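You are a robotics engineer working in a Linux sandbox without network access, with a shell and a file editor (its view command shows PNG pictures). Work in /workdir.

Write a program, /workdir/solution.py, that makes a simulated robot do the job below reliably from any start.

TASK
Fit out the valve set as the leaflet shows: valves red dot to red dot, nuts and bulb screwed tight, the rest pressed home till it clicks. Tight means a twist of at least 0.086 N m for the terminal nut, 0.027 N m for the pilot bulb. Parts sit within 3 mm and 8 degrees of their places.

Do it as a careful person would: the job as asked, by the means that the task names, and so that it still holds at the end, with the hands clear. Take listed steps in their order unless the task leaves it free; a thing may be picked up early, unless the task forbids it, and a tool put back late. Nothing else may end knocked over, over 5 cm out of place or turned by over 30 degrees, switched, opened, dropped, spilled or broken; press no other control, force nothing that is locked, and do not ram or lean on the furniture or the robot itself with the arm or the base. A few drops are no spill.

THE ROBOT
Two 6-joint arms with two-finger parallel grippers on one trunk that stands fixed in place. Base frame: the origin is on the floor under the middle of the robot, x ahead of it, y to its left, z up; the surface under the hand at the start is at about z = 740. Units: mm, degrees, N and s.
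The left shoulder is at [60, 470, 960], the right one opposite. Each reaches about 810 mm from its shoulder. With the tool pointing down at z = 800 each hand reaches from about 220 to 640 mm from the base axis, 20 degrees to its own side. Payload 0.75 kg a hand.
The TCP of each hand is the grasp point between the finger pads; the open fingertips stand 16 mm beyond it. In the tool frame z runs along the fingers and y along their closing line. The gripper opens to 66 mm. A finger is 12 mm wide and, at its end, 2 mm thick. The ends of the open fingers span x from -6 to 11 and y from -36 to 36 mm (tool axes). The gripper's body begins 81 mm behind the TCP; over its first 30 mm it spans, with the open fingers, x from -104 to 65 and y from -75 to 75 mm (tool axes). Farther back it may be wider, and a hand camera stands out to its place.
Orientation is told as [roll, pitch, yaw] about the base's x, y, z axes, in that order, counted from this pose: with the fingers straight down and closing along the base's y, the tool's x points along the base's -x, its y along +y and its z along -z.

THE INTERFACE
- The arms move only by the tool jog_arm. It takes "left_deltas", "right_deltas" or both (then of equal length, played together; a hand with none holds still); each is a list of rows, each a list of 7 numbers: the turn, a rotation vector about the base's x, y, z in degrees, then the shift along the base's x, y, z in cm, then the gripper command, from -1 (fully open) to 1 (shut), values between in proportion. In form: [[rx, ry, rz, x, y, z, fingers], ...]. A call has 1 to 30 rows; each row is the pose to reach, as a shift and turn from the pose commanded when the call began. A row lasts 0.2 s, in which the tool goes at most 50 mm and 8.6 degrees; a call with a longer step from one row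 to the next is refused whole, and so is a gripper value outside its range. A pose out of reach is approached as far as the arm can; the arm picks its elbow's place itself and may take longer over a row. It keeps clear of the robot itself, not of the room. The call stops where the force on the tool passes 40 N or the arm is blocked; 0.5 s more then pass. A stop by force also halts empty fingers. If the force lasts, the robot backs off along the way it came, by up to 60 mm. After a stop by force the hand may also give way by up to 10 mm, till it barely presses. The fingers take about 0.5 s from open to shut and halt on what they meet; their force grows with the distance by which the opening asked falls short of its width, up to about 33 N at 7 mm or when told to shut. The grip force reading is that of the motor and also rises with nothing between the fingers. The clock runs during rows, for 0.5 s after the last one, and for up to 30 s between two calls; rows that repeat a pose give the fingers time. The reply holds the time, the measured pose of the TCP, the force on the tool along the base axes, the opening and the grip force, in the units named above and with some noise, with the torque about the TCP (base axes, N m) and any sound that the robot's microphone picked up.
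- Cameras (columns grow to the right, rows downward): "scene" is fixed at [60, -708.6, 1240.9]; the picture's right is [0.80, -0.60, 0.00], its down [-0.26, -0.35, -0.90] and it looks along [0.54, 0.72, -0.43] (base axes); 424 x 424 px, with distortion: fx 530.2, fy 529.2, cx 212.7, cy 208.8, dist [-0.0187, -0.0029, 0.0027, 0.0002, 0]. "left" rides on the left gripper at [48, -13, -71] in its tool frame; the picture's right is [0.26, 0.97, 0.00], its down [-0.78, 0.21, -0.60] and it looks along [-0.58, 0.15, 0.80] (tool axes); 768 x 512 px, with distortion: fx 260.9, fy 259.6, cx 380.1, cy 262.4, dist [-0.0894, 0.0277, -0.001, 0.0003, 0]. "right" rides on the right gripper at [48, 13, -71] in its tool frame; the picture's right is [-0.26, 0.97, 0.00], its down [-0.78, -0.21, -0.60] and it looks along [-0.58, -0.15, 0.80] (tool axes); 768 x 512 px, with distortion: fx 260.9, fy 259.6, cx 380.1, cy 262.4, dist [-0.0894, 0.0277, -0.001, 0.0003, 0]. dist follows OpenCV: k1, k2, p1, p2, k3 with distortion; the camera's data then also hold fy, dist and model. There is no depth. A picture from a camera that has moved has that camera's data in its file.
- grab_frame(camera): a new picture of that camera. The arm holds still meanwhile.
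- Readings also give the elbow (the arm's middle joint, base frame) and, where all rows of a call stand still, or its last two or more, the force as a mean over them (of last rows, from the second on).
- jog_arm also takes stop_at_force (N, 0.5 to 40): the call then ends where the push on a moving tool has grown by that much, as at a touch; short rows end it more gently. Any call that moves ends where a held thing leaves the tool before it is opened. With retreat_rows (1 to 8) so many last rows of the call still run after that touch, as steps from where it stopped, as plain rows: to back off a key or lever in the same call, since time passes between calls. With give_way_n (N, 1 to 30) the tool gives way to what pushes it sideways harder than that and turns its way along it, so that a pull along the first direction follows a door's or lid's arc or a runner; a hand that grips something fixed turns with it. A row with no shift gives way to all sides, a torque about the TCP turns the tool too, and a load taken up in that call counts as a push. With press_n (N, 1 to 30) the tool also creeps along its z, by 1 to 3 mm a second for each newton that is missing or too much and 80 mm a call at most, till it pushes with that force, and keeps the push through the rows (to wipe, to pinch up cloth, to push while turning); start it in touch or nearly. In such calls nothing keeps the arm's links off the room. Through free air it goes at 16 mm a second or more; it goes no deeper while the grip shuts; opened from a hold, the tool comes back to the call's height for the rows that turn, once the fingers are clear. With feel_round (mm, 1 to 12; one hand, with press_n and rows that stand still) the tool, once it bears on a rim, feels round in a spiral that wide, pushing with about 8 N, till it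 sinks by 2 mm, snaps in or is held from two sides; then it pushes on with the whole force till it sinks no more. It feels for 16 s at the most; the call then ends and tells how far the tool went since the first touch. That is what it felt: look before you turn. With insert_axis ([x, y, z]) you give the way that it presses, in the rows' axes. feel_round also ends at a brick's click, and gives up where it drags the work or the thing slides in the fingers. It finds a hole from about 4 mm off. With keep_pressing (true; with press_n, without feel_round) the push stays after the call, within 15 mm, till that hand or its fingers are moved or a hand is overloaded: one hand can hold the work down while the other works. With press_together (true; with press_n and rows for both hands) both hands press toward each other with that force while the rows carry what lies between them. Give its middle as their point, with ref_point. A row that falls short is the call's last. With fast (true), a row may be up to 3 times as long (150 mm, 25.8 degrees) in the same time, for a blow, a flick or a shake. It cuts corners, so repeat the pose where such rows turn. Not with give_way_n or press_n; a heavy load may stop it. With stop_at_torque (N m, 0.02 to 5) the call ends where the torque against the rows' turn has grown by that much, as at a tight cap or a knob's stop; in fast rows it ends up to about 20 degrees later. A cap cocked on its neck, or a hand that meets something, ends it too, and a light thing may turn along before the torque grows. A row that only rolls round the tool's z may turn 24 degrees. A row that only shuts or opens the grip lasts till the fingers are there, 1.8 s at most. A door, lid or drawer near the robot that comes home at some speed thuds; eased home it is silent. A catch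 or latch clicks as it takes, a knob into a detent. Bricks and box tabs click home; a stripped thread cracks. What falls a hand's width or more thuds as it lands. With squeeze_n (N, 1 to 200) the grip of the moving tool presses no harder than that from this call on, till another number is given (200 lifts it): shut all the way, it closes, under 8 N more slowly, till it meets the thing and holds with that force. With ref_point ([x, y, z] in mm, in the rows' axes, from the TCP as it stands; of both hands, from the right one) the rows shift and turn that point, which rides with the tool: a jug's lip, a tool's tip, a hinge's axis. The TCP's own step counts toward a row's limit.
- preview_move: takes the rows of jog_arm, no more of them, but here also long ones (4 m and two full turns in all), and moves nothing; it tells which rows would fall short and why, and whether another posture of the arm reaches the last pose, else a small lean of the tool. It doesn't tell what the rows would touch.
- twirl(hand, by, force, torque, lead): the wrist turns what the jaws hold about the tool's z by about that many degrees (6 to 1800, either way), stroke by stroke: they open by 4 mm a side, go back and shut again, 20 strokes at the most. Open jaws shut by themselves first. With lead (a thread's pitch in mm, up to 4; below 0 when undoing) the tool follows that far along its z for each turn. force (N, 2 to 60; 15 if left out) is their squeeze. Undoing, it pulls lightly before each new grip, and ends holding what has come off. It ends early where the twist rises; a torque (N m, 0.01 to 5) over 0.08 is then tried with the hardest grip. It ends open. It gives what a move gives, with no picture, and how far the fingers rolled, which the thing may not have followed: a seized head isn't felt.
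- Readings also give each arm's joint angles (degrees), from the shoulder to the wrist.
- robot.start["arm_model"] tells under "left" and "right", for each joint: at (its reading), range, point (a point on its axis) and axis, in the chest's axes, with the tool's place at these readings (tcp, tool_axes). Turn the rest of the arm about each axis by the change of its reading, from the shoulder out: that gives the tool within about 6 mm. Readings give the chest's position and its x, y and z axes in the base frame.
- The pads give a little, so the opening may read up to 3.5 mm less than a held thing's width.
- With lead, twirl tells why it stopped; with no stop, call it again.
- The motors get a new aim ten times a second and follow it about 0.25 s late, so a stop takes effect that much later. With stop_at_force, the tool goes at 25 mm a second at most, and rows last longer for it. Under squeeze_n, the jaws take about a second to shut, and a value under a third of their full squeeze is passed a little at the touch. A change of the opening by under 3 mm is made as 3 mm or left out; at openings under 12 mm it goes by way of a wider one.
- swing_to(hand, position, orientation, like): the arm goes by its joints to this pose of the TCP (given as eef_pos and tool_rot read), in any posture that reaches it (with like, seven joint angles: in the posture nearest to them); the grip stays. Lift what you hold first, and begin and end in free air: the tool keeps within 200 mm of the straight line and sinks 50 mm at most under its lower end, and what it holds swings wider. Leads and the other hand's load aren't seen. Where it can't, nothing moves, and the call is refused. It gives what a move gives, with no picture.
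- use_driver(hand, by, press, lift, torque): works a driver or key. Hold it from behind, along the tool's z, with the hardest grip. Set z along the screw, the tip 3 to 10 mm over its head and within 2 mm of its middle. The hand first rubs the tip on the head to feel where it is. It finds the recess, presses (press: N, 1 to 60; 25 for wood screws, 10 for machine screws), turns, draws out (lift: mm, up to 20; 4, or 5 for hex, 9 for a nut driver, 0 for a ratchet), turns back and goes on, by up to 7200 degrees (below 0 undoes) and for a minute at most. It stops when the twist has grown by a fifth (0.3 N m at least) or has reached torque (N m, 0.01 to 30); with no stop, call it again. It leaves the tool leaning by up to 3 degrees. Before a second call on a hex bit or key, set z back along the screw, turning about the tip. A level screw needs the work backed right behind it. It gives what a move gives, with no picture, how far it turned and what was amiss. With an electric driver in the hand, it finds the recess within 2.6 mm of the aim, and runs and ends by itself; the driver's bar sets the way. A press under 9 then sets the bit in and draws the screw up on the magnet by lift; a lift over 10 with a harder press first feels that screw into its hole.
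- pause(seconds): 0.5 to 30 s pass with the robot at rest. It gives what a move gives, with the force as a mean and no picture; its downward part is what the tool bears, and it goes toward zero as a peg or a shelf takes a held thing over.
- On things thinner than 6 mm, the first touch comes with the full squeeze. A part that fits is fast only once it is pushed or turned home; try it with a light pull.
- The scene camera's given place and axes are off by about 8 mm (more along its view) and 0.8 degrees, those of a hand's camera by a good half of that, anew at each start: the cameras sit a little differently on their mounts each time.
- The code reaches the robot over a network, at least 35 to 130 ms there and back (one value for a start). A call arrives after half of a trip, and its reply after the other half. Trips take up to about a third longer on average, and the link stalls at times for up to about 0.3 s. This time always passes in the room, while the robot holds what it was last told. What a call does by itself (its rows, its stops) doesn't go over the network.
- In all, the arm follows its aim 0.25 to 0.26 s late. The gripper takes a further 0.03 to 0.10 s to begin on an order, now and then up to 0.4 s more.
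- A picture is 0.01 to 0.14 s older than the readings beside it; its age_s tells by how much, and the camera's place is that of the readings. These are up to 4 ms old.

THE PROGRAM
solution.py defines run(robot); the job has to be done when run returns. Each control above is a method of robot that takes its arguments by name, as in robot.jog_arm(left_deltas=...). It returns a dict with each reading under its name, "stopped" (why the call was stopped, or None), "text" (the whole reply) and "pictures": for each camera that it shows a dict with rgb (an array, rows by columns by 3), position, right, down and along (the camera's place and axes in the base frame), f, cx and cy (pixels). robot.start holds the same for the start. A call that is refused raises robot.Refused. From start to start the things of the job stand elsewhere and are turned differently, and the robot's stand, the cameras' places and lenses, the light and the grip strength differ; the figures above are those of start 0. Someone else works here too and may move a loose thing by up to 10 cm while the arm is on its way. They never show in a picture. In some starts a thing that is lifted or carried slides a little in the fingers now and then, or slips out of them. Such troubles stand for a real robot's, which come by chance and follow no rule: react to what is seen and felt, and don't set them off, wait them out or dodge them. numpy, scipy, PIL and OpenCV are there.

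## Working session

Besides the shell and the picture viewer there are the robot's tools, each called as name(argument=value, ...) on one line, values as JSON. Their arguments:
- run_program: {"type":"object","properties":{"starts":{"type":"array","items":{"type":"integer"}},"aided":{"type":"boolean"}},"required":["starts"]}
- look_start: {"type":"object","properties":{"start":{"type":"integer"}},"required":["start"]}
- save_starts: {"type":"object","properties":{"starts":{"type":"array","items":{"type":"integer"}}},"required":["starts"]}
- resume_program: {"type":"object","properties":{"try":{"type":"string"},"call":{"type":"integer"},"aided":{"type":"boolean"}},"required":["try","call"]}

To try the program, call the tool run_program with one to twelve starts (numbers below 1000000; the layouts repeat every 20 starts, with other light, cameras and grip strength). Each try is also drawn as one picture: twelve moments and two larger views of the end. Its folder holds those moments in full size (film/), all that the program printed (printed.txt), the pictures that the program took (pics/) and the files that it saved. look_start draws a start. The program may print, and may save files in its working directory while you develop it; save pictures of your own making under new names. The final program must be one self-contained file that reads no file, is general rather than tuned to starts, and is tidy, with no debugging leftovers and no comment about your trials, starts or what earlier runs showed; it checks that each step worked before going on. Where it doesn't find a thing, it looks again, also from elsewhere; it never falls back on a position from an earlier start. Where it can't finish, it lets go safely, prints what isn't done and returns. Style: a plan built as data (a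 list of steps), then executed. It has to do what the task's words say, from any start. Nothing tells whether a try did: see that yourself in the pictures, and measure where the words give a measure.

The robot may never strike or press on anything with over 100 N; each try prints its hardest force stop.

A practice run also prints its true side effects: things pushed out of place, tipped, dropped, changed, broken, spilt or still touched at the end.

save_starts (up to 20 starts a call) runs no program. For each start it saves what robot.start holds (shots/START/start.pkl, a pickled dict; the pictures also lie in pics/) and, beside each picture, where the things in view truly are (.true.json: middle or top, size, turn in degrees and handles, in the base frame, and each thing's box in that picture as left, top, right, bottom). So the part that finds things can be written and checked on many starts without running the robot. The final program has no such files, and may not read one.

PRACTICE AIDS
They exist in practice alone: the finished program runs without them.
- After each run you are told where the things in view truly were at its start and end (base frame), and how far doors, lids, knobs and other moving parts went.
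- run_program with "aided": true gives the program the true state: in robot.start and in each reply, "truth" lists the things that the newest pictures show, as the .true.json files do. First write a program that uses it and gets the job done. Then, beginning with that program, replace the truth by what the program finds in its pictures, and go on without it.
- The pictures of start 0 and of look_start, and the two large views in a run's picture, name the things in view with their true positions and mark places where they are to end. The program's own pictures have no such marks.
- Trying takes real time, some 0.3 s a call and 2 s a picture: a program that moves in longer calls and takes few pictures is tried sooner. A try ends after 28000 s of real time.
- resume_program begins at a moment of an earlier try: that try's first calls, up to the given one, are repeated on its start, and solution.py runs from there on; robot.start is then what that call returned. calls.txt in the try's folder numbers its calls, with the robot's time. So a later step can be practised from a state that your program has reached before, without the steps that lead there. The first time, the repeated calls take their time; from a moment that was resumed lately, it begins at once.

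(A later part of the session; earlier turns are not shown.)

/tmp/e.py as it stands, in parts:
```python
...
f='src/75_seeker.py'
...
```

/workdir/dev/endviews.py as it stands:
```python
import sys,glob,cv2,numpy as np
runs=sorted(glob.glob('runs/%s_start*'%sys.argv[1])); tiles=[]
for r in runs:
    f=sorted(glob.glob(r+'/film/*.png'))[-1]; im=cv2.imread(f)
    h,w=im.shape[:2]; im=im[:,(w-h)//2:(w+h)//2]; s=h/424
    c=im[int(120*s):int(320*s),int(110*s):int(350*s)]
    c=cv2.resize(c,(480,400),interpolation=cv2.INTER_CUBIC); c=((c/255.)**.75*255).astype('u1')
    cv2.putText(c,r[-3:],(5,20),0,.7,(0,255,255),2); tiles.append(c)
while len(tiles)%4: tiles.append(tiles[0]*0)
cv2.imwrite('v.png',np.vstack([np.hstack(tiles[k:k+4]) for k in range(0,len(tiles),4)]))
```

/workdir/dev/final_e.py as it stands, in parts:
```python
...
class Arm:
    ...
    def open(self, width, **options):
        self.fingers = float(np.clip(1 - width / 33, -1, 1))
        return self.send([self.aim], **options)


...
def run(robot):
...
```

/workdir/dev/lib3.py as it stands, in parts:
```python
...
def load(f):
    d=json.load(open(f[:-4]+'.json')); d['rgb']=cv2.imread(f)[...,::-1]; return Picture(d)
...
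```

run_program(starts=[904,905,906,907,908,909,910,911,922,914,917,900])

```text
start 904: the program ran to its end; ended at 1439 s after 980 calls; force stops 0; side effects: none; picture: runs/049_start904/film.png
truly, at the start (base frame, mm): valve set case middle [483.0, -4.0, 777.0], turned -97.0 degrees; copper strap middle [559.0, -269.0, 760.0], turned -78.0 degrees; silvered valve middle [527.0, 233.0, 791.0], turned -74.0 degrees; silvered valve middle [650.0, 269.0, 791.0], turned -74.0 degrees; silvered valve middle [466.0, 215.0, 791.0], turned -74.0 degrees; blue valve middle [589.0, 251.0, 791.0], turned -74.0 degrees; red coil middle [614.0, 319.0, 787.0], turned -74.0 degrees; green coil middle [470.0, 277.0, 787.0], turned -74.0 degrees; yellow coil middle [542.0, 298.0, 787.0], turned -74.0 degrees; plug-in condenser middle [620.0, -315.0, 773.0], turned -78.0 degrees; resistor cartridge middle [608.0, -258.0, 754.0], turned -78.0 degrees; tuning wheel middle [670.0, -241.0, 758.0], turned -78.0 degrees; tuning wheel middle [682.0, -300.0, 758.0], turned -78.0 degrees; small knob middle [519.0, -273.0, 756.0], turned -78.0 degrees; small knob middle [532.0, -332.0, 756.0], turned -78.0 degrees; terminal nut middle [479.0, -281.0, 753.0], turned -78.0 degrees
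truly, at the end (base frame, mm): valve set case middle [481.0, -6.0, 777.0], turned -97.0 degrees; copper strap middle [409.0, -100.0, 808.0], turned -97.0 degrees; silvered valve middle [547.0, 22.0, 837.0], turned -98.0 degrees; silvered valve middle [556.0, 94.0, 837.0], turned -98.0 degrees; silvered valve middle [538.0, -49.0, 837.0], turned -97.0 degrees; blue valve middle [528.0, -122.0, 837.0], turned -99.0 degrees; red coil middle [498.0, 113.0, 832.0], turned -97.0 degrees; green coil middle [492.0, 68.0, 832.0], turned -98.0 degrees; yellow coil middle [486.0, 22.0, 832.0], turned -96.0 degrees; plug-in condenser middle [473.0, -83.0, 816.0], turned -97.0 degrees; resistor cartridge middle [479.0, -31.0, 802.0], turned -97.0 degrees; tuning wheel middle [438.0, 116.0, 804.0], turned -22.0 degrees; tuning wheel middle [431.0, 58.0, 804.0], turned -37.0 degrees; small knob middle [422.0, 6.0, 803.0], turned -52.0 degrees; small knob middle [417.0, -32.0, 803.0], turned -37.0 degrees; terminal nut middle [411.0, -77.0, 811.0], turned 5.0 degrees
yellow coil: the yellow coil has left the fingers
All parts are fitted.

start 905: the program ran to its end; ended at 1393 s after 955 calls; force stops 0; side effects: none; picture: runs/049_start905/film.png
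truly, at the start (base frame, mm): valve set case middle [501.0, 2.0, 777.0], turned -90.0 degrees; copper strap middle [574.0, -264.0, 760.0], turned -92.0 degrees; silvered valve middle [464.0, 279.0, 791.0], turned -111.0 degrees; silvered valve middle [584.0, 234.0, 791.0], turned -111.0 degrees; silvered valve middle [404.0, 302.0, 791.0], turned -111.0 degrees; blue valve middle [524.0, 257.0, 791.0], turned -111.0 degrees; red coil middle [585.0, 296.0, 787.0], turned -111.0 degrees; green coil middle [445.0, 349.0, 787.0], turned -111.0 degrees; yellow coil middle [515.0, 322.0, 787.0], turned -111.0 degrees; plug-in condenser middle [622.0, -324.0, 773.0], turned -92.0 degrees; resistor cartridge middle [623.0, -266.0, 754.0], turned -92.0 degrees; tuning wheel middle [688.0, -264.0, 758.0], turned -92.0 degrees; tuning wheel middle [686.0, -324.0, 758.0], turned -92.0 degrees; small knob middle [534.0, -259.0, 756.0], turned -92.0 degrees; small knob middle [532.0, -319.0, 756.0], turned -92.0 degrees; terminal nut middle [493.0, -258.0, 753.0], turned -92.0 degrees
truly, at the end (base frame, mm): valve set case middle [500.0, 2.0, 777.0], turned -90.0 degrees; copper strap middle [440.0, -102.0, 808.0], turned -91.0 degrees; silvered valve middle [561.0, 38.0, 837.0], turned -89.0 degrees; silvered valve middle [562.0, 110.0, 837.0], turned -91.0 degrees; silvered valve middle [561.0, -34.0, 837.0], turned -90.0 degrees; blue valve middle [561.0, -106.0, 837.0], turned -90.0 degrees; red coil middle [502.0, 122.0, 832.0], turned -89.0 degrees; green coil middle [502.0, 76.0, 832.0], turned -92.0 degrees; yellow coil middle [502.0, 30.0, 832.0], turned -89.0 degrees; plug-in condenser middle [501.0, -76.0, 816.0], turned -91.0 degrees; resistor cartridge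 middle [502.0, -25.0, 802.0], turned -90.0 degrees; tuning wheel middle [442.0, 117.0, 804.0], turned -16.0 degrees; tuning wheel middle [442.0, 59.0, 804.0], turned -44.0 degrees; small knob middle [440.0, 6.0, 803.0], turned -75.0 degrees; small knob middle [440.0, -32.0, 803.0], turned -60.0 degrees; terminal nut middle [439.0, -78.0, 811.0], turned -4.0 degrees
All parts are fitted.

start 906: the program ran to its end; ended at 1454 s after 1021 calls; force stops 0; side effects: none; picture: runs/049_start906/film.png
truly, at the start (base frame, mm): valve set case middle [547.0, 3.0, 777.0], turned -86.0 degrees; copper strap middle [488.0, -229.0, 760.0], turned -93.0 degrees; silvered valve middle [542.0, 244.0, 791.0], turned -80.0 degrees; silvered valve middle [668.0, 266.0, 791.0], turned -80.0 degrees; silvered valve middle [479.0, 233.0, 791.0], turned -80.0 degrees; blue valve middle [605.0, 255.0, 791.0], turned -80.0 degrees; red coil middle [637.0, 319.0, 787.0], turned -80.0 degrees; green coil middle [489.0, 293.0, 787.0], turned -80.0 degrees; yellow coil middle [563.0, 306.0, 787.0], turned -80.0 degrees; plug-in condenser middle [535.0, -290.0, 773.0], turned -93.0 degrees; resistor cartridge middle [537.0, -232.0, 754.0], turned -93.0 degrees; tuning wheel middle [602.0, -232.0, 758.0], turned -93.0 degrees; tuning wheel middle [599.0, -291.0, 758.0], turned -93.0 degrees; small knob middle [448.0, -223.0, 756.0], turned -93.0 degrees; small knob middle [445.0, -283.0, 756.0], turned -93.0 degrees; terminal nut middle [407.0, -221.0, 753.0], turned -93.0 degrees
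truly, at the end (base frame, mm): valve set case middle [547.0, 3.0, 777.0], turned -86.0 degrees; copper strap middle [494.0, -103.0, 808.0], turned -87.0 degrees; silvered valve middle [606.0, 43.0, 837.0], turned -85.0 degrees; silvered valve middle [601.0, 114.0, 837.0], turned -87.0 degrees; silvered valve middle [611.0, -30.0, 837.0], turned -86.0 degrees; blue valve middle [616.0, -102.0, 837.0], turned -86.0 degrees; red coil middle [541.0, 123.0, 832.0], turned -85.0 degrees; green coil middle [544.0, 77.0, 832.0], turned -85.0 degrees; yellow coil middle [547.0, 31.0, 832.0], turned -84.0 degrees; plug-in condenser middle [554.0, -75.0, 816.0], turned -86.0 degrees; resistor cartridge middle [551.0, -24.0, 802.0], turned -86.0 degrees; tuning wheel middle [482.0, 114.0, 804.0], turned -26.0 degrees; tuning wheel middle [485.0, 56.0, 804.0], turned -131.0 degrees; small knob middle [487.0, 3.0, 803.0], turned -132.0 degrees; small knob middle [489.0, -35.0, 803.0], turned -116.0 degrees; terminal nut middle [492.0, -81.0, 811.0], turned -35.0 degrees
All parts are fitted.

start 907: the program ran to its end; ended at 1610 s after 1120 calls; force stops 0; side effects: none; picture: runs/049_start907/film.png
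truly, at the start (base frame, mm): valve set case middle [562.0, 6.0, 777.0], turned -89.0 degrees; copper strap middle [523.0, -273.0, 760.0], turned -75.0 degrees; silvered valve middle [541.0, 248.0, 791.0], turned -66.0 degrees; silvered valve middle [658.0, 301.0, 791.0], turned -66.0 degrees; silvered valve middle [483.0, 222.0, 791.0], turned -66.0 degrees; blue valve middle [599.0, 275.0, 791.0], turned -66.0 degrees; red coil middle [615.0, 345.0, 787.0], turned -66.0 degrees; green coil middle [478.0, 284.0, 787.0], turned -66.0 degrees; yellow coil middle [546.0, 314.0, 787.0], turned -66.0 degrees; plug-in condenser middle [586.0, -316.0, 773.0], turned -75.0 degrees; resistor cartridge middle [571.0, -260.0, 754.0], turned -75.0 degrees; tuning wheel middle [632.0, -239.0, 758.0], turned -75.0 degrees; tuning wheel middle [647.0, -297.0, 758.0], turned -75.0 degrees; small knob middle [483.0, -279.0, 756.0], turned -75.0 degrees; small knob middle [499.0, -337.0, 756.0], turned -75.0 degrees; terminal nut middle [444.0, -290.0, 753.0], turned -75.0 degrees
truly, at the end (base frame, mm): valve set case middle [560.0, 5.0, 777.0], turned -90.0 degrees; copper strap middle [501.0, -99.0, 808.0], turned -90.0 degrees; silvered valve middle [622.0, 41.0, 837.0], turned -90.0 degrees; silvered valve middle [621.0, 113.0, 837.0], turned -89.0 degrees; silvered valve middle [621.0, -31.0, 837.0], turned -91.0 degrees; blue valve middle [623.0, -103.0, 837.0], turned -89.0 degrees; red coil middle [562.0, 125.0, 832.0], turned -89.0 degrees; green coil middle [562.0, 79.0, 832.0], turned -89.0 degrees; yellow coil middle [562.0, 33.0, 832.0], turned -88.0 degrees; plug-in condenser middle [563.0, -73.0, 816.0], turned -89.0 degrees; resistor cartridge middle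 [562.0, -21.0, 802.0], turned -90.0 degrees; tuning wheel middle [502.0, 119.0, 804.0], turned 0.0 degrees; tuning wheel middle [502.0, 61.0, 804.0], turned -60.0 degrees; small knob middle [500.0, 8.0, 803.0], turned -14.0 degrees; small knob middle [500.0, -30.0, 803.0], turned -14.0 degrees; terminal nut middle [501.0, -76.0, 811.0], turned -165.0 degrees
All parts are fitted.

start 908: the program ran to its end; ended at 1490 s after 1014 calls; force stops 0; side effects: none; picture: runs/049_start908/film.png
truly, at the start (base frame, mm): valve set case middle [543.0, 4.0, 777.0], turned -94.0 degrees; copper strap middle [494.0, -222.0, 760.0], turned -92.0 degrees; silvered valve middle [536.0, 265.0, 791.0], turned -91.0 degrees; silvered valve middle [664.0, 264.0, 791.0], turned -91.0 degrees; silvered valve middle [472.0, 266.0, 791.0], turned -91.0 degrees; blue valve middle [600.0, 265.0, 791.0], turned -91.0 degrees; red coil middle [643.0, 322.0, 787.0], turned -91.0 degrees; green coil middle [493.0, 324.0, 787.0], turned -91.0 degrees; yellow coil middle [568.0, 323.0, 787.0], turned -91.0 degrees; plug-in condenser middle [541.0, -282.0, 773.0], turned -92.0 degrees; resistor cartridge middle [543.0, -224.0, 754.0], turned -92.0 degrees; tuning wheel middle [608.0, -223.0, 758.0], turned -92.0 degrees; tuning wheel middle [605.0, -283.0, 758.0], turned -92.0 degrees; small knob middle [454.0, -217.0, 756.0], turned -92.0 degrees; small knob middle [451.0, -277.0, 756.0], turned -92.0 degrees; terminal nut middle [413.0, -215.0, 753.0], turned -92.0 degrees
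truly, at the end (base frame, mm): valve set case middle [541.0, 3.0, 777.0], turned -94.0 degrees; copper strap middle [475.0, -95.0, 808.0], turned -94.0 degrees; silvered valve middle [606.0, 35.0, 837.0], turned -94.0 degrees; silvered valve middle [611.0, 107.0, 837.0], turned -95.0 degrees; silvered valve middle [601.0, -37.0, 837.0], turned -94.0 degrees; blue valve middle [596.0, -109.0, 837.0], turned -94.0 degrees; red coil middle [552.0, 123.0, 832.0], turned -93.0 degrees; green coil middle [549.0, 77.0, 832.0], turned -94.0 degrees; yellow coil middle [545.0, 31.0, 832.0], turned -93.0 degrees; plug-in condenser middle [538.0, -75.0, 816.0], turned -94.0 degrees; resistor cartridge middle [542.0, -21.0, 802.0], turned -94.0 degrees; tuning wheel middle [491.0, 122.0, 804.0], turned -34.0 degrees; tuning wheel middle [487.0, 64.0, 804.0], turned -124.0 degrees; small knob middle [482.0, 11.0, 803.0], turned -109.0 degrees; small knob middle [479.0, -26.0, 803.0], turned -49.0 degrees; terminal nut middle [476.0, -72.0, 811.0], turned -13.0 degrees
All parts are fitted.

start 909: the program ran to its end; ended at 1327 s after 920 calls; force stops 0; side effects: none; picture: runs/049_start909/film.png
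truly, at the start (base frame, mm): valve set case middle [498.0, -2.0, 777.0], turned -87.0 degrees; copper strap middle [526.0, -263.0, 760.0], turned -114.0 degrees; silvered valve middle [492.0, 274.0, 791.0], turned -99.0 degrees; silvered valve middle [618.0, 253.0, 791.0], turned -99.0 degrees; silvered valve middle [428.0, 284.0, 791.0], turned -99.0 degrees; blue valve middle [555.0, 263.0, 791.0], turned -99.0 degrees; red coil middle [606.0, 314.0, 787.0], turned -99.0 degrees; green coil middle [458.0, 338.0, 787.0], turned -99.0 degrees; yellow coil middle [532.0, 326.0, 787.0], turned -99.0 degrees; plug-in condenser middle [548.0, -337.0, 773.0], turned -114.0 degrees; resistor cartridge middle [571.0, -284.0, 754.0], turned -114.0 degrees; tuning wheel middle [632.0, -306.0, 758.0], turned -114.0 degrees; tuning wheel middle [607.0, -361.0, 758.0], turned -114.0 degrees; small knob middle [491.0, -243.0, 756.0], turned -114.0 degrees; small knob middle [467.0, -298.0, 756.0], turned -114.0 degrees; terminal nut middle [454.0, -226.0, 753.0], turned -114.0 degrees
truly, at the end (base frame, mm): valve set case middle [497.0, -3.0, 777.0], turned -87.0 degrees; copper strap middle [443.0, -109.0, 808.0], turned -87.0 degrees; silvered valve middle [556.0, 37.0, 837.0], turned -87.0 degrees; silvered valve middle [552.0, 109.0, 837.0], turned -88.0 degrees; silvered valve middle [561.0, -35.0, 837.0], turned -86.0 degrees; blue valve middle [565.0, -108.0, 837.0], turned -87.0 degrees; red coil middle [492.0, 117.0, 832.0], turned -87.0 degrees; green coil middle [495.0, 71.0, 832.0], turned -87.0 degrees; yellow coil middle [498.0, 25.0, 832.0], turned -86.0 degrees; plug-in condenser middle [503.0, -80.0, 816.0], turned -87.0 degrees; resistor cartridge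 middle [500.0, -28.0, 802.0], turned -87.0 degrees; tuning wheel middle [436.0, 51.0, 804.0], turned -57.0 degrees; small knob middle [437.0, -2.0, 803.0], turned -102.0 degrees; small knob middle [439.0, -40.0, 803.0], turned -87.0 degrees; terminal nut middle [442.0, -86.0, 811.0], turned -30.0 degrees; terminal nut middle [444.0, -132.0, 811.0], turned -30.0 degrees
All parts are fitted.

start 910: the program ran to its end; ended at 1570 s after 1026 calls; force stops 0; side effects: none; picture: runs/049_start910/film.png
truly, at the start (base frame, mm): valve set case middle [533.0, -1.0, 777.0], turned -79.0 degrees; copper strap middle [479.0, -254.0, 760.0], turned -110.0 degrees; silvered valve middle [458.0, 261.0, 791.0], turned -90.0 degrees; silvered valve middle [586.0, 260.0, 791.0], turned -90.0 degrees; silvered valve middle [394.0, 261.0, 791.0], turned -90.0 degrees; blue valve middle [522.0, 261.0, 791.0], turned -90.0 degrees; red coil middle [565.0, 319.0, 787.0], turned -90.0 degrees; green coil middle [415.0, 319.0, 787.0], turned -90.0 degrees; yellow coil middle [490.0, 319.0, 787.0], turned -90.0 degrees; plug-in condenser middle [507.0, -326.0, 773.0], turned -110.0 degrees; resistor cartridge middle [526.0, -271.0, 754.0], turned -110.0 degrees; tuning wheel middle [588.0, -289.0, 758.0], turned -110.0 degrees; tuning wheel middle [568.0, -345.0, 758.0], turned -110.0 degrees; small knob middle [443.0, -237.0, 756.0], turned -110.0 degrees; small knob middle [423.0, -294.0, 756.0], turned -110.0 degrees; terminal nut middle [404.0, -223.0, 753.0], turned -110.0 degrees
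truly, at the end (base frame, mm): valve set case middle [532.0, -2.0, 777.0], turned -79.0 degrees; copper strap middle [492.0, -114.0, 808.0], turned -79.0 degrees; silvered valve middle [585.0, 45.0, 837.0], turned -78.0 degrees; silvered valve middle [571.0, 116.0, 837.0], turned -79.0 degrees; silvered valve middle [599.0, -26.0, 837.0], turned -79.0 degrees; blue valve middle [612.0, -97.0, 837.0], turned -79.0 degrees; red coil middle [511.0, 116.0, 832.0], turned -79.0 degrees; green coil middle [519.0, 71.0, 832.0], turned -79.0 degrees; yellow coil middle [528.0, 26.0, 832.0], turned -79.0 degrees; plug-in condenser middle [548.0, -78.0, 816.0], turned -79.0 degrees; resistor cartridge middle [539.0, -27.0, 802.0], turned -79.0 degrees; tuning wheel middle [464.0, 43.0, 804.0], turned -25.0 degrees; small knob middle [472.0, -10.0, 803.0], turned -64.0 degrees; small knob middle [479.0, -47.0, 803.0], turned -79.0 degrees; terminal nut middle [488.0, -92.0, 811.0], turned -29.0 degrees; terminal nut middle [497.0, -137.0, 811.0], turned -14.0 degrees
All parts are fitted.

start 911: the program ran to its end; ended at 1522 s after 1056 calls; force stops 0; side effects: none; picture: runs/049_start911/film.png
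truly, at the start (base frame, mm): valve set case middle [559.0, -8.0, 777.0], turned -84.0 degrees; copper strap middle [433.0, -254.0, 760.0], turned -83.0 degrees; silvered valve middle [464.0, 242.0, 791.0], turned -72.0 degrees; silvered valve middle [586.0, 282.0, 791.0], turned -72.0 degrees; silvered valve middle [403.0, 222.0, 791.0], turned -72.0 degrees; blue valve middle [525.0, 262.0, 791.0], turned -72.0 degrees; red coil middle [548.0, 330.0, 787.0], turned -72.0 degrees; green coil middle [405.0, 284.0, 787.0], turned -72.0 degrees; yellow coil middle [477.0, 307.0, 787.0], turned -72.0 degrees; plug-in condenser middle [490.0, -305.0, 773.0], turned -83.0 degrees; resistor cartridge middle [482.0, -247.0, 754.0], turned -83.0 degrees; tuning wheel middle [545.0, -235.0, 758.0], turned -83.0 degrees; tuning wheel middle [553.0, -295.0, 758.0], turned -83.0 degrees; small knob middle [393.0, -255.0, 756.0], turned -83.0 degrees; small knob middle [400.0, -315.0, 756.0], turned -83.0 degrees; terminal nut middle [352.0, -260.0, 753.0], turned -83.0 degrees
truly, at the end (base frame, mm): valve set case middle [558.0, -9.0, 777.0], turned -84.0 degrees; copper strap middle [508.0, -117.0, 808.0], turned -85.0 degrees; silvered valve middle [616.0, 33.0, 837.0], turned -84.0 degrees; silvered valve middle [609.0, 105.0, 837.0], turned -85.0 degrees; silvered valve middle [623.0, -39.0, 837.0], turned -84.0 degrees; blue valve middle [630.0, -110.0, 837.0], turned -84.0 degrees; red coil middle [549.0, 111.0, 832.0], turned -85.0 degrees; green coil middle [553.0, 65.0, 832.0], turned -85.0 degrees; yellow coil middle [557.0, 19.0, 832.0], turned -85.0 degrees; plug-in condenser middle [568.0, -86.0, 816.0], turned -85.0 degrees; resistor cartridge middle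 [563.0, -35.0, 802.0], turned -84.0 degrees; tuning wheel middle [489.0, 100.0, 804.0], turned -144.0 degrees; tuning wheel middle [495.0, 43.0, 804.0], turned -130.0 degrees; small knob middle [498.0, -10.0, 803.0], turned -9.0 degrees; small knob middle [502.0, -48.0, 803.0], turned -115.0 degrees; terminal nut middle [506.0, -94.0, 811.0], turned -5.0 degrees
All parts are fitted.

start 922: the program ran to its end; ended at 1626 s after 1093 calls; force stops 0; side effects: none; picture: runs/049_start922/film.png
truly, at the start (base frame, mm): valve set case middle [502.0, -97.0, 777.0], turned -95.0 degrees; copper strap middle [537.0, -328.0, 760.0], turned -86.0 degrees; silvered valve middle [467.0, 165.0, 791.0], turned -106.0 degrees; silvered valve middle [590.0, 129.0, 791.0], turned -106.0 degrees; silvered valve middle [406.0, 183.0, 791.0], turned -106.0 degrees; blue valve middle [529.0, 147.0, 791.0], turned -106.0 degrees; red coil middle [586.0, 190.0, 787.0], turned -106.0 degrees; green coil middle [442.0, 232.0, 787.0], turned -106.0 degrees; yellow coil middle [514.0, 211.0, 787.0], turned -106.0 degrees; plug-in condenser middle [591.0, -381.0, 773.0], turned -86.0 degrees; resistor cartridge middle [586.0, -324.0, 754.0], turned -86.0 degrees; tuning wheel middle [650.0, -315.0, 758.0], turned -86.0 degrees; tuning wheel middle [655.0, -375.0, 758.0], turned -86.0 degrees; small knob middle [497.0, -327.0, 756.0], turned -86.0 degrees; small knob middle [501.0, -386.0, 756.0], turned -86.0 degrees; terminal nut middle [456.0, -330.0, 753.0], turned -86.0 degrees
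truly, at the end (base frame, mm): valve set case middle [501.0, -97.0, 777.0], turned -96.0 degrees; copper strap middle [431.0, -194.0, 808.0], turned -97.0 degrees; silvered valve middle [566.0, -68.0, 837.0], turned -96.0 degrees; silvered valve middle [573.0, 4.0, 837.0], turned -95.0 degrees; silvered valve middle [559.0, -139.0, 837.0], turned -95.0 degrees; blue valve middle [551.0, -212.0, 837.0], turned -96.0 degrees; red coil middle [515.0, 22.0, 832.0], turned -95.0 degrees; green coil middle [511.0, -24.0, 832.0], turned -96.0 degrees; yellow coil middle [506.0, -70.0, 832.0], turned -96.0 degrees; plug-in condenser middle [495.0, -175.0, 816.0], turned -96.0 degrees; resistor cartridge middle [501.0, -123.0, 802.0], turned -96.0 degrees; tuning wheel middle [455.0, 23.0, 804.0], turned -51.0 degrees; tuning wheel middle [449.0, -35.0, 804.0], turned -36.0 degrees; small knob middle [442.0, -87.0, 803.0], turned -50.0 degrees; small knob middle [438.0, -125.0, 803.0], turned -66.0 degrees; terminal nut middle [434.0, -171.0, 811.0], turned 7.0 degrees
All parts are fitted.

start 914: the program ran to its end; ended at 1362 s after 946 calls; force stops 0; side effects: none; picture: runs/049_start914/film.png
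truly, at the start (base frame, mm): valve set case middle [495.0, 4.0, 777.0], turned -91.0 degrees; copper strap middle [500.0, -239.0, 760.0], turned -94.0 degrees; silvered valve middle [462.0, 229.0, 791.0], turned -93.0 degrees; silvered valve middle [590.0, 223.0, 791.0], turned -93.0 degrees; silvered valve middle [398.0, 232.0, 791.0], turned -93.0 degrees; blue valve middle [526.0, 226.0, 791.0], turned -93.0 degrees; red coil middle [572.0, 282.0, 787.0], turned -93.0 degrees; green coil middle [422.0, 289.0, 787.0], turned -93.0 degrees; yellow coil middle [497.0, 286.0, 787.0], turned -93.0 degrees; plug-in condenser middle [546.0, -301.0, 773.0], turned -94.0 degrees; resistor cartridge middle [549.0, -243.0, 754.0], turned -94.0 degrees; tuning wheel middle [614.0, -243.0, 758.0], turned -94.0 degrees; tuning wheel middle [610.0, -303.0, 758.0], turned -94.0 degrees; small knob middle [460.0, -233.0, 756.0], turned -94.0 degrees; small knob middle [456.0, -293.0, 756.0], turned -94.0 degrees; terminal nut middle [419.0, -230.0, 753.0], turned -94.0 degrees
truly, at the end (base frame, mm): valve set case middle [493.0, 3.0, 777.0], turned -92.0 degrees; copper strap middle [430.0, -98.0, 808.0], turned -92.0 degrees; silvered valve middle [556.0, 37.0, 837.0], turned -92.0 degrees; silvered valve middle [558.0, 109.0, 837.0], turned -91.0 degrees; silvered valve middle [554.0, -35.0, 837.0], turned -90.0 degrees; blue valve middle [552.0, -106.0, 837.0], turned -91.0 degrees; red coil middle [499.0, 123.0, 832.0], turned -91.0 degrees; green coil middle [497.0, 77.0, 832.0], turned -92.0 degrees; yellow coil middle [496.0, 31.0, 832.0], turned -92.0 degrees; plug-in condenser middle [493.0, -75.0, 816.0], turned -92.0 degrees; resistor cartridge middle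 [494.0, -22.0, 802.0], turned -92.0 degrees; tuning wheel middle [438.0, 120.0, 804.0], turned -17.0 degrees; tuning wheel middle [437.0, 62.0, 804.0], turned -32.0 degrees; small knob middle [433.0, 9.0, 803.0], turned -77.0 degrees; small knob middle [432.0, -29.0, 803.0], turned -77.0 degrees; terminal nut middle [431.0, -75.0, 811.0], turned -5.0 degrees
All parts are fitted.

start 917: the program ran to its end; ended at 1485 s after 1049 calls; force stops 0; side effects: none; picture: runs/049_start917/film.png
truly, at the start (base frame, mm): valve set case middle [575.0, 1.0, 777.0], turned -83.0 degrees; copper strap middle [557.0, -251.0, 760.0], turned -80.0 degrees; silvered valve middle [476.0, 285.0, 791.0], turned -116.0 degrees; silvered valve middle [592.0, 230.0, 791.0], turned -116.0 degrees; silvered valve middle [419.0, 313.0, 791.0], turned -116.0 degrees; blue valve middle [534.0, 257.0, 791.0], turned -116.0 degrees; red coil middle [598.0, 291.0, 787.0], turned -116.0 degrees; green coil middle [463.0, 356.0, 787.0], turned -116.0 degrees; yellow coil middle [530.0, 323.0, 787.0], turned -116.0 degrees; plug-in condenser middle [616.0, -299.0, 773.0], turned -80.0 degrees; resistor cartridge middle [606.0, -242.0, 754.0], turned -80.0 degrees; tuning wheel middle [668.0, -227.0, 758.0], turned -80.0 degrees; tuning wheel middle [679.0, -286.0, 758.0], turned -80.0 degrees; small knob middle [517.0, -255.0, 756.0], turned -80.0 degrees; small knob middle [528.0, -314.0, 756.0], turned -80.0 degrees; terminal nut middle [476.0, -262.0, 753.0], turned -80.0 degrees
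truly, at the end (base frame, mm): valve set case middle [574.0, 1.0, 777.0], turned -83.0 degrees; copper strap middle [526.0, -109.0, 808.0], turned -83.0 degrees; silvered valve middle [631.0, 44.0, 837.0], turned -83.0 degrees; silvered valve middle [622.0, 116.0, 837.0], turned -84.0 degrees; silvered valve middle [639.0, -28.0, 837.0], turned -83.0 degrees; blue valve middle [648.0, -99.0, 837.0], turned -83.0 degrees; red coil middle [562.0, 120.0, 832.0], turned -83.0 degrees; green coil middle [567.0, 74.0, 832.0], turned -83.0 degrees; yellow coil middle [573.0, 29.0, 832.0], turned -84.0 degrees; plug-in condenser middle [585.0, -77.0, 816.0], turned -83.0 degrees; resistor cartridge middle [579.0, -25.0, 802.0], turned -83.0 degrees; tuning wheel middle [503.0, 108.0, 804.0], turned -23.0 degrees; tuning wheel middle [510.0, 51.0, 804.0], turned -53.0 degrees; small knob middle [514.0, -2.0, 803.0], turned -8.0 degrees; small knob middle [518.0, -40.0, 803.0], turned -24.0 degrees; terminal nut middle [524.0, -86.0, 811.0], turned 35.0 degrees
All parts are fitted.

start 900: the program ran to its end; ended at 1604 s after 1107 calls; force stops 0; side effects: none; picture: runs/049_start900/film.png
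truly, at the start (base frame, mm): valve set case middle [566.0, -2.0, 777.0], turned -86.0 degrees; copper strap middle [504.0, -246.0, 760.0], turned -94.0 degrees; silvered valve middle [473.0, 234.0, 791.0], turned -85.0 degrees; silvered valve middle [600.0, 244.0, 791.0], turned -85.0 degrees; silvered valve middle [409.0, 228.0, 791.0], turned -85.0 degrees; blue valve middle [536.0, 239.0, 791.0], turned -85.0 degrees; red coil middle [574.0, 300.0, 787.0], turned -85.0 degrees; green coil middle [425.0, 288.0, 787.0], turned -85.0 degrees; yellow coil middle [500.0, 294.0, 787.0], turned -85.0 degrees; plug-in condenser middle [549.0, -308.0, 773.0], turned -94.0 degrees; resistor cartridge middle [553.0, -250.0, 754.0], turned -94.0 degrees; tuning wheel middle [618.0, -250.0, 758.0], turned -94.0 degrees; tuning wheel middle [613.0, -310.0, 758.0], turned -94.0 degrees; small knob middle [464.0, -239.0, 756.0], turned -94.0 degrees; small knob middle [460.0, -299.0, 756.0], turned -94.0 degrees; terminal nut middle [423.0, -237.0, 753.0], turned -94.0 degrees
truly, at the end (base frame, mm): valve set case middle [561.0, -5.0, 777.0], turned -88.0 degrees; copper strap middle [504.0, -109.0, 808.0], turned -88.0 degrees; silvered valve middle [622.0, 33.0, 837.0], turned -89.0 degrees; silvered valve middle [620.0, 105.0, 837.0], turned -89.0 degrees; silvered valve middle [623.0, -39.0, 837.0], turned -90.0 degrees; blue valve middle [625.0, -112.0, 837.0], turned -89.0 degrees; red coil middle [560.0, 115.0, 832.0], turned -88.0 degrees; green coil middle [561.0, 69.0, 832.0], turned -87.0 degrees; yellow coil middle [562.0, 23.0, 832.0], turned -88.0 degrees; plug-in condenser middle [565.0, -83.0, 816.0], turned -88.0 degrees; resistor cartridge middle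 [564.0, -30.0, 802.0], turned -88.0 degrees; tuning wheel middle [500.0, 108.0, 804.0], turned -30.0 degrees; tuning wheel middle [501.0, 50.0, 804.0], turned -133.0 degrees; small knob middle [501.0, -3.0, 803.0], turned -44.0 degrees; small knob middle [502.0, -41.0, 803.0], turned -24.0 degrees; terminal nut middle [503.0, -87.0, 811.0], turned 1.0 degrees
All parts are fitted.
```

```bash
cd /workdir; cmp solution.py dev/final_e.py && cmp solution.py runs/049_start904/solution.py && echo "same file as tested"
cat > dev/t049.txt <<E
904 481 -6 -97 547 22 556 94 538 -49 528 -122 498 113 492 68 486 22 473 -83 479 -31 438 116 431 58 422 6 417 -32 411 -77
905 500 2 -90 561 38 562 110 561 -34 561 -106 502 122 502 76 502 30 501 -76 502 -25 442 117 442 59 440 6 440 -32 439 -78
906 547 3 -86 606 43 601 114 611 -30 616 -102 541 123 544 77 547 31 554 -75 551 -24 482 114 485 56 487 3 489 -35 492 -81
907 560 5 -90 622 41 621 113 621 -31 623 -103 562 125 562 79 562 33 563 -73 562 -21 502 119 502 61 500 8 500 -30 501 -76
908 541 3 -94 606 35 611 107 601 -37 596 -109 552 123 549 77 545 31 538 -75 542 -21 491 122 487 64 482 11 479 -26 476 -72
909 497 -3 -87 556 37 552 109 561 -35 565 -108 492 117 495 71 498 25 503 -80 500 -28 nan nan 436 51 437 -2 439 -40 442 -86
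910 532 -2 -79 585 45 571 116 599 -26 612 -97 511 116 519 71 528 26 548 -78 539 -27 nan nan 464 43 472 -10 479 -47 488 -92
911 558 -9 -84 616 33 609 105 623 -39 630 -110 549 111 553 65 557 19 568 -86 563 -35 489 100 495 43 498 -10 502 -48 506 -94
922 501 -97 -96 566 -68 573 4 559 -139 551 -212 515 22 511 -24 506 -70 495 -175 501 -123 455 23 449 -35 442 -87 438 -125 434 -171
914 493 3 -92 556 37 558 109 554 -35 552 -106 499 123 497 77 496 31 493 -75 494 -22 438 120 437 62 433 9 432 -29 431 -75
917 574 1 -83 631 44 622 116 639 -28 648 -99 562 120 567 74 573 29 585 -77 579 -25 503 108 510 51 514 -2 518 -40 524 -86
900 561 -5 -88 622 33 620 105 623 -39 625 -112 560 115 561 69 562 23 565 -83 564 -30 500 108 501 50 501 -3 502 -41 503 -87
E
sed -i -e 's/if k<n\]; d=/if k<n and np.isfinite(P[k,0])]; d=/' -e 's/np.linalg.norm(e\[9:\],axis=1).max()/np.nanmax(np.linalg.norm(e[9:],axis=1))/' dev/truthfit.py; python dev/truthfit.py dev/t049.txt
python dev/endviews.py 049
grep -n -i -E "left|slip|stop|thud" runs/049_start904/calls.txt | head; cat runs/049_start904/printed.txt
```

```text
same file as tested
904 v2(0.2 0.1) v1(-0.3 -0.1) v3(-0.2 0.2) blue(1.5 -0.4) red(0.2 -0.1) green(-0.4 -0.3) yel(-0.0 -0.4) cond(-0.2 0.1) res(-0.6 -0.6) rest max 0.5
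905 v2(-0.4 -0.9) v1(-0.4 -0.2) v3(-0.4 -0.6) blue(-0.4 -0.2) red(-0.1 -0.2) green(-0.1 -0.0) yel(-0.1 0.2) cond(-0.1 -0.4) res(0.9 0.4) rest max 0.5
906 v2(-0.3 -0.4) v1(0.5 -0.9) v3(0.9 -0.1) blue(1.1 0.3) red(-0.3 -0.2) green(-0.2 -0.1) yel(-0.1 -0.1) cond(0.2 0.2) res(1.1 0.4) rest max 0.4
907 v2(0.1 -0.1) v1(0.0 -0.7) v3(0.0 -1.5) blue(0.1 0.0) red(-0.3 0.4) green(-0.3 0.1) yel(-0.3 -0.2) cond(-0.3 0.2) res(-0.3 -0.5) rest max 0.6
908 v2(-0.1 0.3) v1(-0.3 0.4) v3(0.1 0.3) blue(0.2 0.3) red(-0.2 0.4) green(-0.1 0.6) yel(0.1 -0.2) cond(0.3 0.1) res(-1.8 0.4) rest max 0.5
909 v2(-0.4 -1.0) v1(-0.5 -0.9) v3(-0.3 0.0) blue(0.8 -0.1) red(0.1 -0.4) green(0.2 0.0) yel(0.3 0.5) cond(-0.6 -0.4) res(-0.7 -0.5) rest max 0.4
910 v2(-0.1 -0.6) v1(-0.4 -0.9) v3(0.3 -0.3) blue(0.5 -1.1) red(0.2 0.2) green(-0.1 -0.5) yel(-0.2 -0.2) cond(-0.3 -0.3) res(-0.1 0.6) rest max 0.5
911 v2(0.2 -0.4) v1(-0.2 -0.4) v3(0.5 -0.4) blue(-0.1 -0.3) red(0.1 0.5) green(0.2 -0.0) yel(0.4 -0.5) cond(-0.0 0.3) res(0.7 0.3) rest max 0.5
922 v2(0.4 -0.5) v1(0.0 -0.7) v3(-0.3 -0.3) blue(1.2 -0.9) red(-0.1 -0.2) green(0.1 0.4) yel(0.4 0.1) cond(-0.1 -0.4) res(-0.4 0.4) rest max 0.5
914 v2(0.4 -0.1) v1(0.4 -0.2) v3(0.4 -0.0) blue(-0.6 0.0) red(0.1 0.5) green(0.1 -0.2) yel(0.1 0.1) cond(0.1 0.2) res(-0.9 -0.4) rest max 0.5
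917 v2(-0.4 -0.4) v1(-1.0 -1.0) v3(0.0 -0.7) blue(-0.4 -0.0) red(0.1 -0.1) green(0.4 -0.5) yel(-0.3 0.3) cond(0.4 -0.1) res(0.1 0.0) rest max 0.5
900 v2(-0.5 0.1) v1(-0.6 0.0) v3(-0.5 -0.9) blue(0.5 -0.9) red(-0.2 0.3) green(-0.2 0.1) yel(-0.2 -0.2) cond(-0.1 -0.1) res(-1.1 0.4) rest max 0.5
v2 mean [-0.1 -0.3] sd [0.3 0.4] max 1.0
v1 mean [-0.2 -0.5] sd [0.4 0.4] max 1.4
v3 mean [ 0.  -0.4] sd [0.4 0.5] max 1.5
blue mean [ 0.4 -0.3] sd [0.6 0.4] max 1.5
red mean [-0.   0.1] sd [0.2 0.3] max 0.5
green mean [-0. -0.] sd [0.2 0.3] max 0.6
yel mean [ 0. -0.] sd [0.2 0.3] max 0.6
cond mean [-0.1 -0. ] sd [0.3 0.2] max 0.7
res mean [-0.3  0.1] sd [0.8 0.4] max 1.9
whL mean [ 0.1 -0.1] sd [0.2 0.3] max 0.5
whR mean [0. 0.] sd [0.3 0.3] max 0.5
knL mean [0.  0.1] sd [0.3 0.2] max 0.5
knR mean [ 0.  -0.1] sd [0.2 0.2] max 0.6
nut mean [0.  0.1] sd [0.2 0.3] max 0.5
yellow coil: the yellow coil has left the fingers
All parts are fitted.
```

View /workdir/v.png

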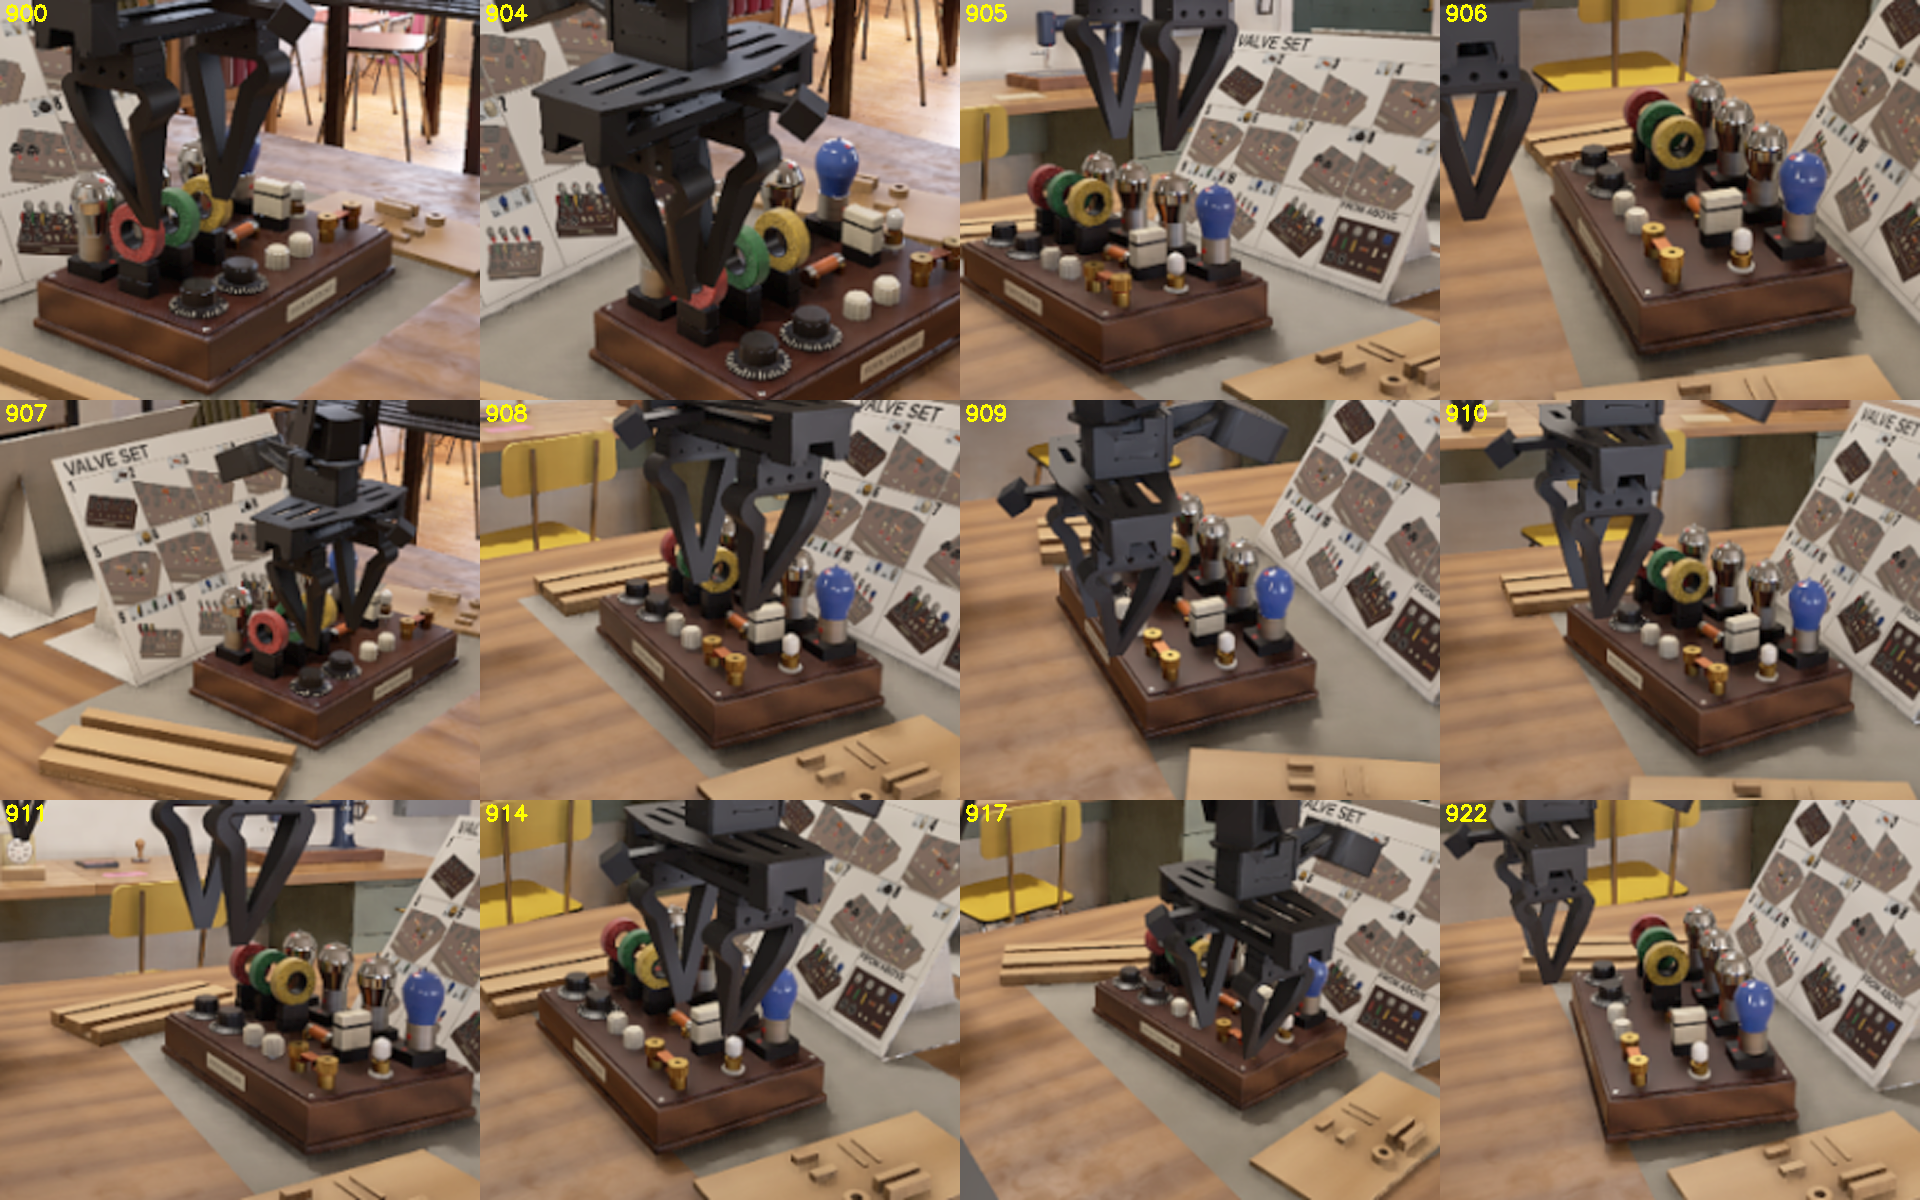

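```bash
cd /workdir; python - <<'E'
import glob,os,json,cv2,numpy as np
def files(run): return sorted((g for g in glob.glob('runs/%s/pics/*.png'%run) if not os.path.basename(g).startswith('000')),key=lambda g:int(os.path.basename(g).split('_')[0]))
def show(f,tag):
    im=cv2.resize((((cv2.imread(f)[::-1,::-1]/255.)**.7)*255).astype('u1'),(576,384)); cv2.putText(im,tag+' '+os.path.basename(f),(4,18),0,.55,(0,255,255),2); return im
def last_seeing(run,p,n=2,gap=6):
    out=[];F=files(run);prev=1e9
    for k in range(len(F)-1,0,-1):
        d=json.load(open(F[k][:-4]+'.json')); v=np.array(p)-d['position']; x,y,z=(v@np.array(d[a]) for a in ('right','down','along'))
        if 30<z<260 and abs(x/z)<1.0 and -0.75<y/z<-0.1 and prev-k>=gap:
            out.append(show(F[k],run[-3:])); prev=k
            if len(out)==n: break
    return out
ims=last_seeing('049_start909',(433,109,804))+last_seeing('049_start910',(453,100,804))+last_seeing('049_start917',(560,-128,811))
cv2.imwrite('v.png',np.vstack([np.hstack(ims[k:k+3]) for k in (0,3)]))
F=files('049_start904'); L=[f for f in F if f.endswith('left.png')]
near=[k for k,f in enumerate(L) if k>4 and np.hypot(*(np.array(json.load(open(f[:-4]+'.json'))['position'][:2])-(500,298)))<110]
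print([os.path.basename(L[k]) for k in near])
E
```

```text
['743_left.png', '768_left.png', '770_left.png', '780_left.png', '783_left.png', '786_left.png', '788_left.png', '794_left.png', '825_left.png', '827_left.png', '831_left.png', '913_left.png', '915_left.png', '919_left.png', '943_left.png', '945_left.png', '949_left.png', '999_left.png', '1001_left.png', '1005_left.png']
```

View /workdir/v.png

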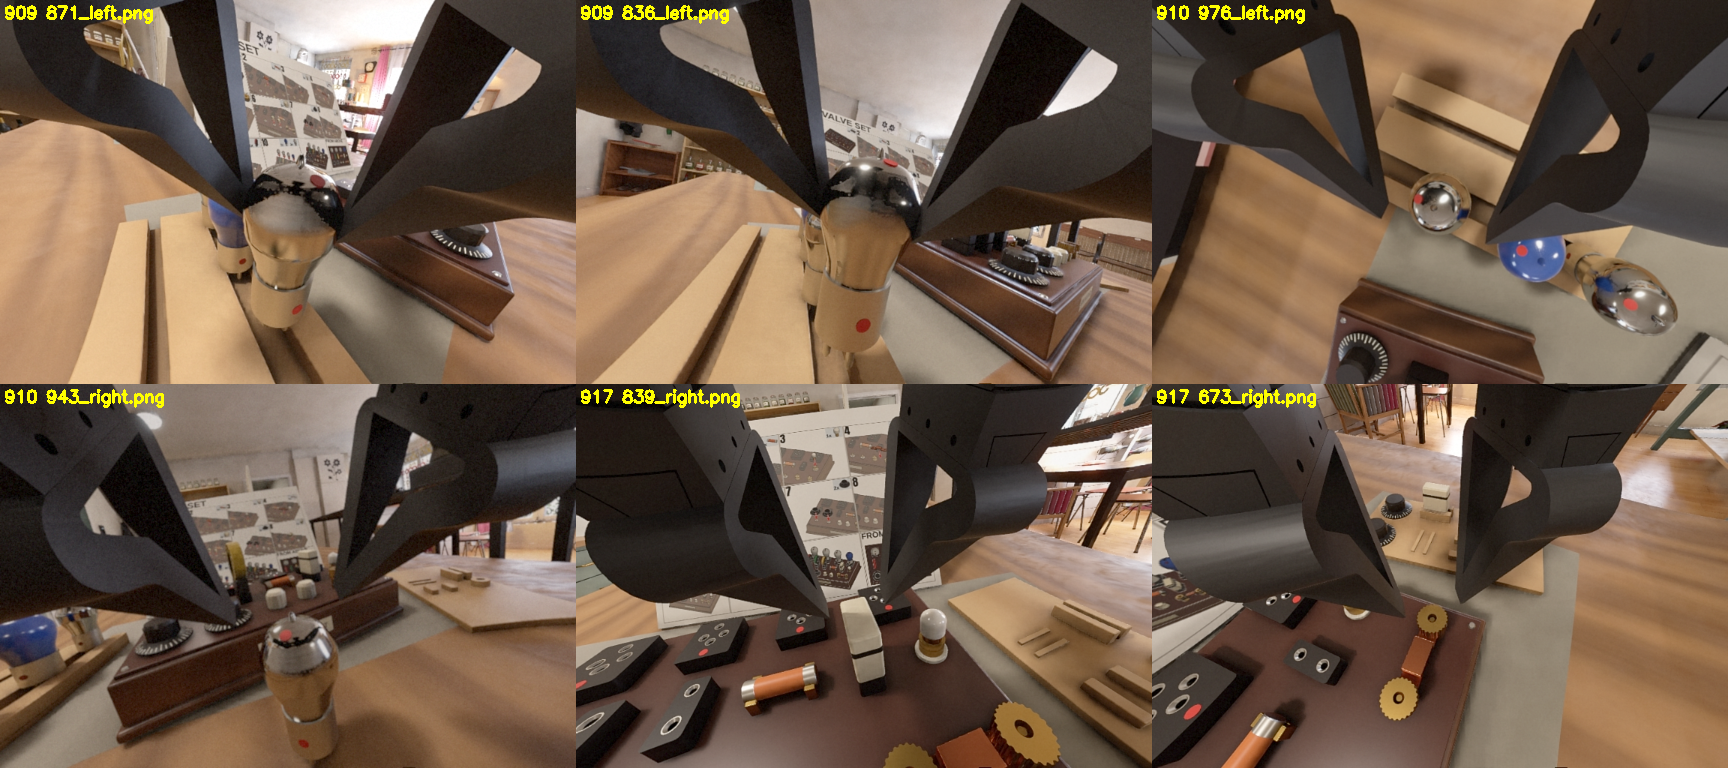

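```bash
cd /workdir; python - <<'E'
import cv2,numpy as np
ims=[]
for n in (768,770,780,783,788,794):
    im=cv2.resize((((cv2.imread('runs/049_start904/pics/%d_left.png'%n)[::-1,::-1]/255.)**.7)*255).astype('u1'),(576,384)); cv2.putText(im,str(n),(4,18),0,.6,(0,255,255),2); ims.append(im)
cv2.imwrite('v.png',np.vstack([np.hstack(ims[k:k+3]) for k in (0,3)]))
E
cmp solution.py dev/final_e.py && echo final; grep -n -E "open\(|pickle|truth|import " solution.py | grep -v "arm.open\|def open"
```

```text
final
8:import functools
9:import itertools
10:from dataclasses import dataclass, field, replace
12:import cv2
13:import numpy as np
14:from scipy.spatial import ConvexHull
15:from scipy.spatial.transform import Rotation
```

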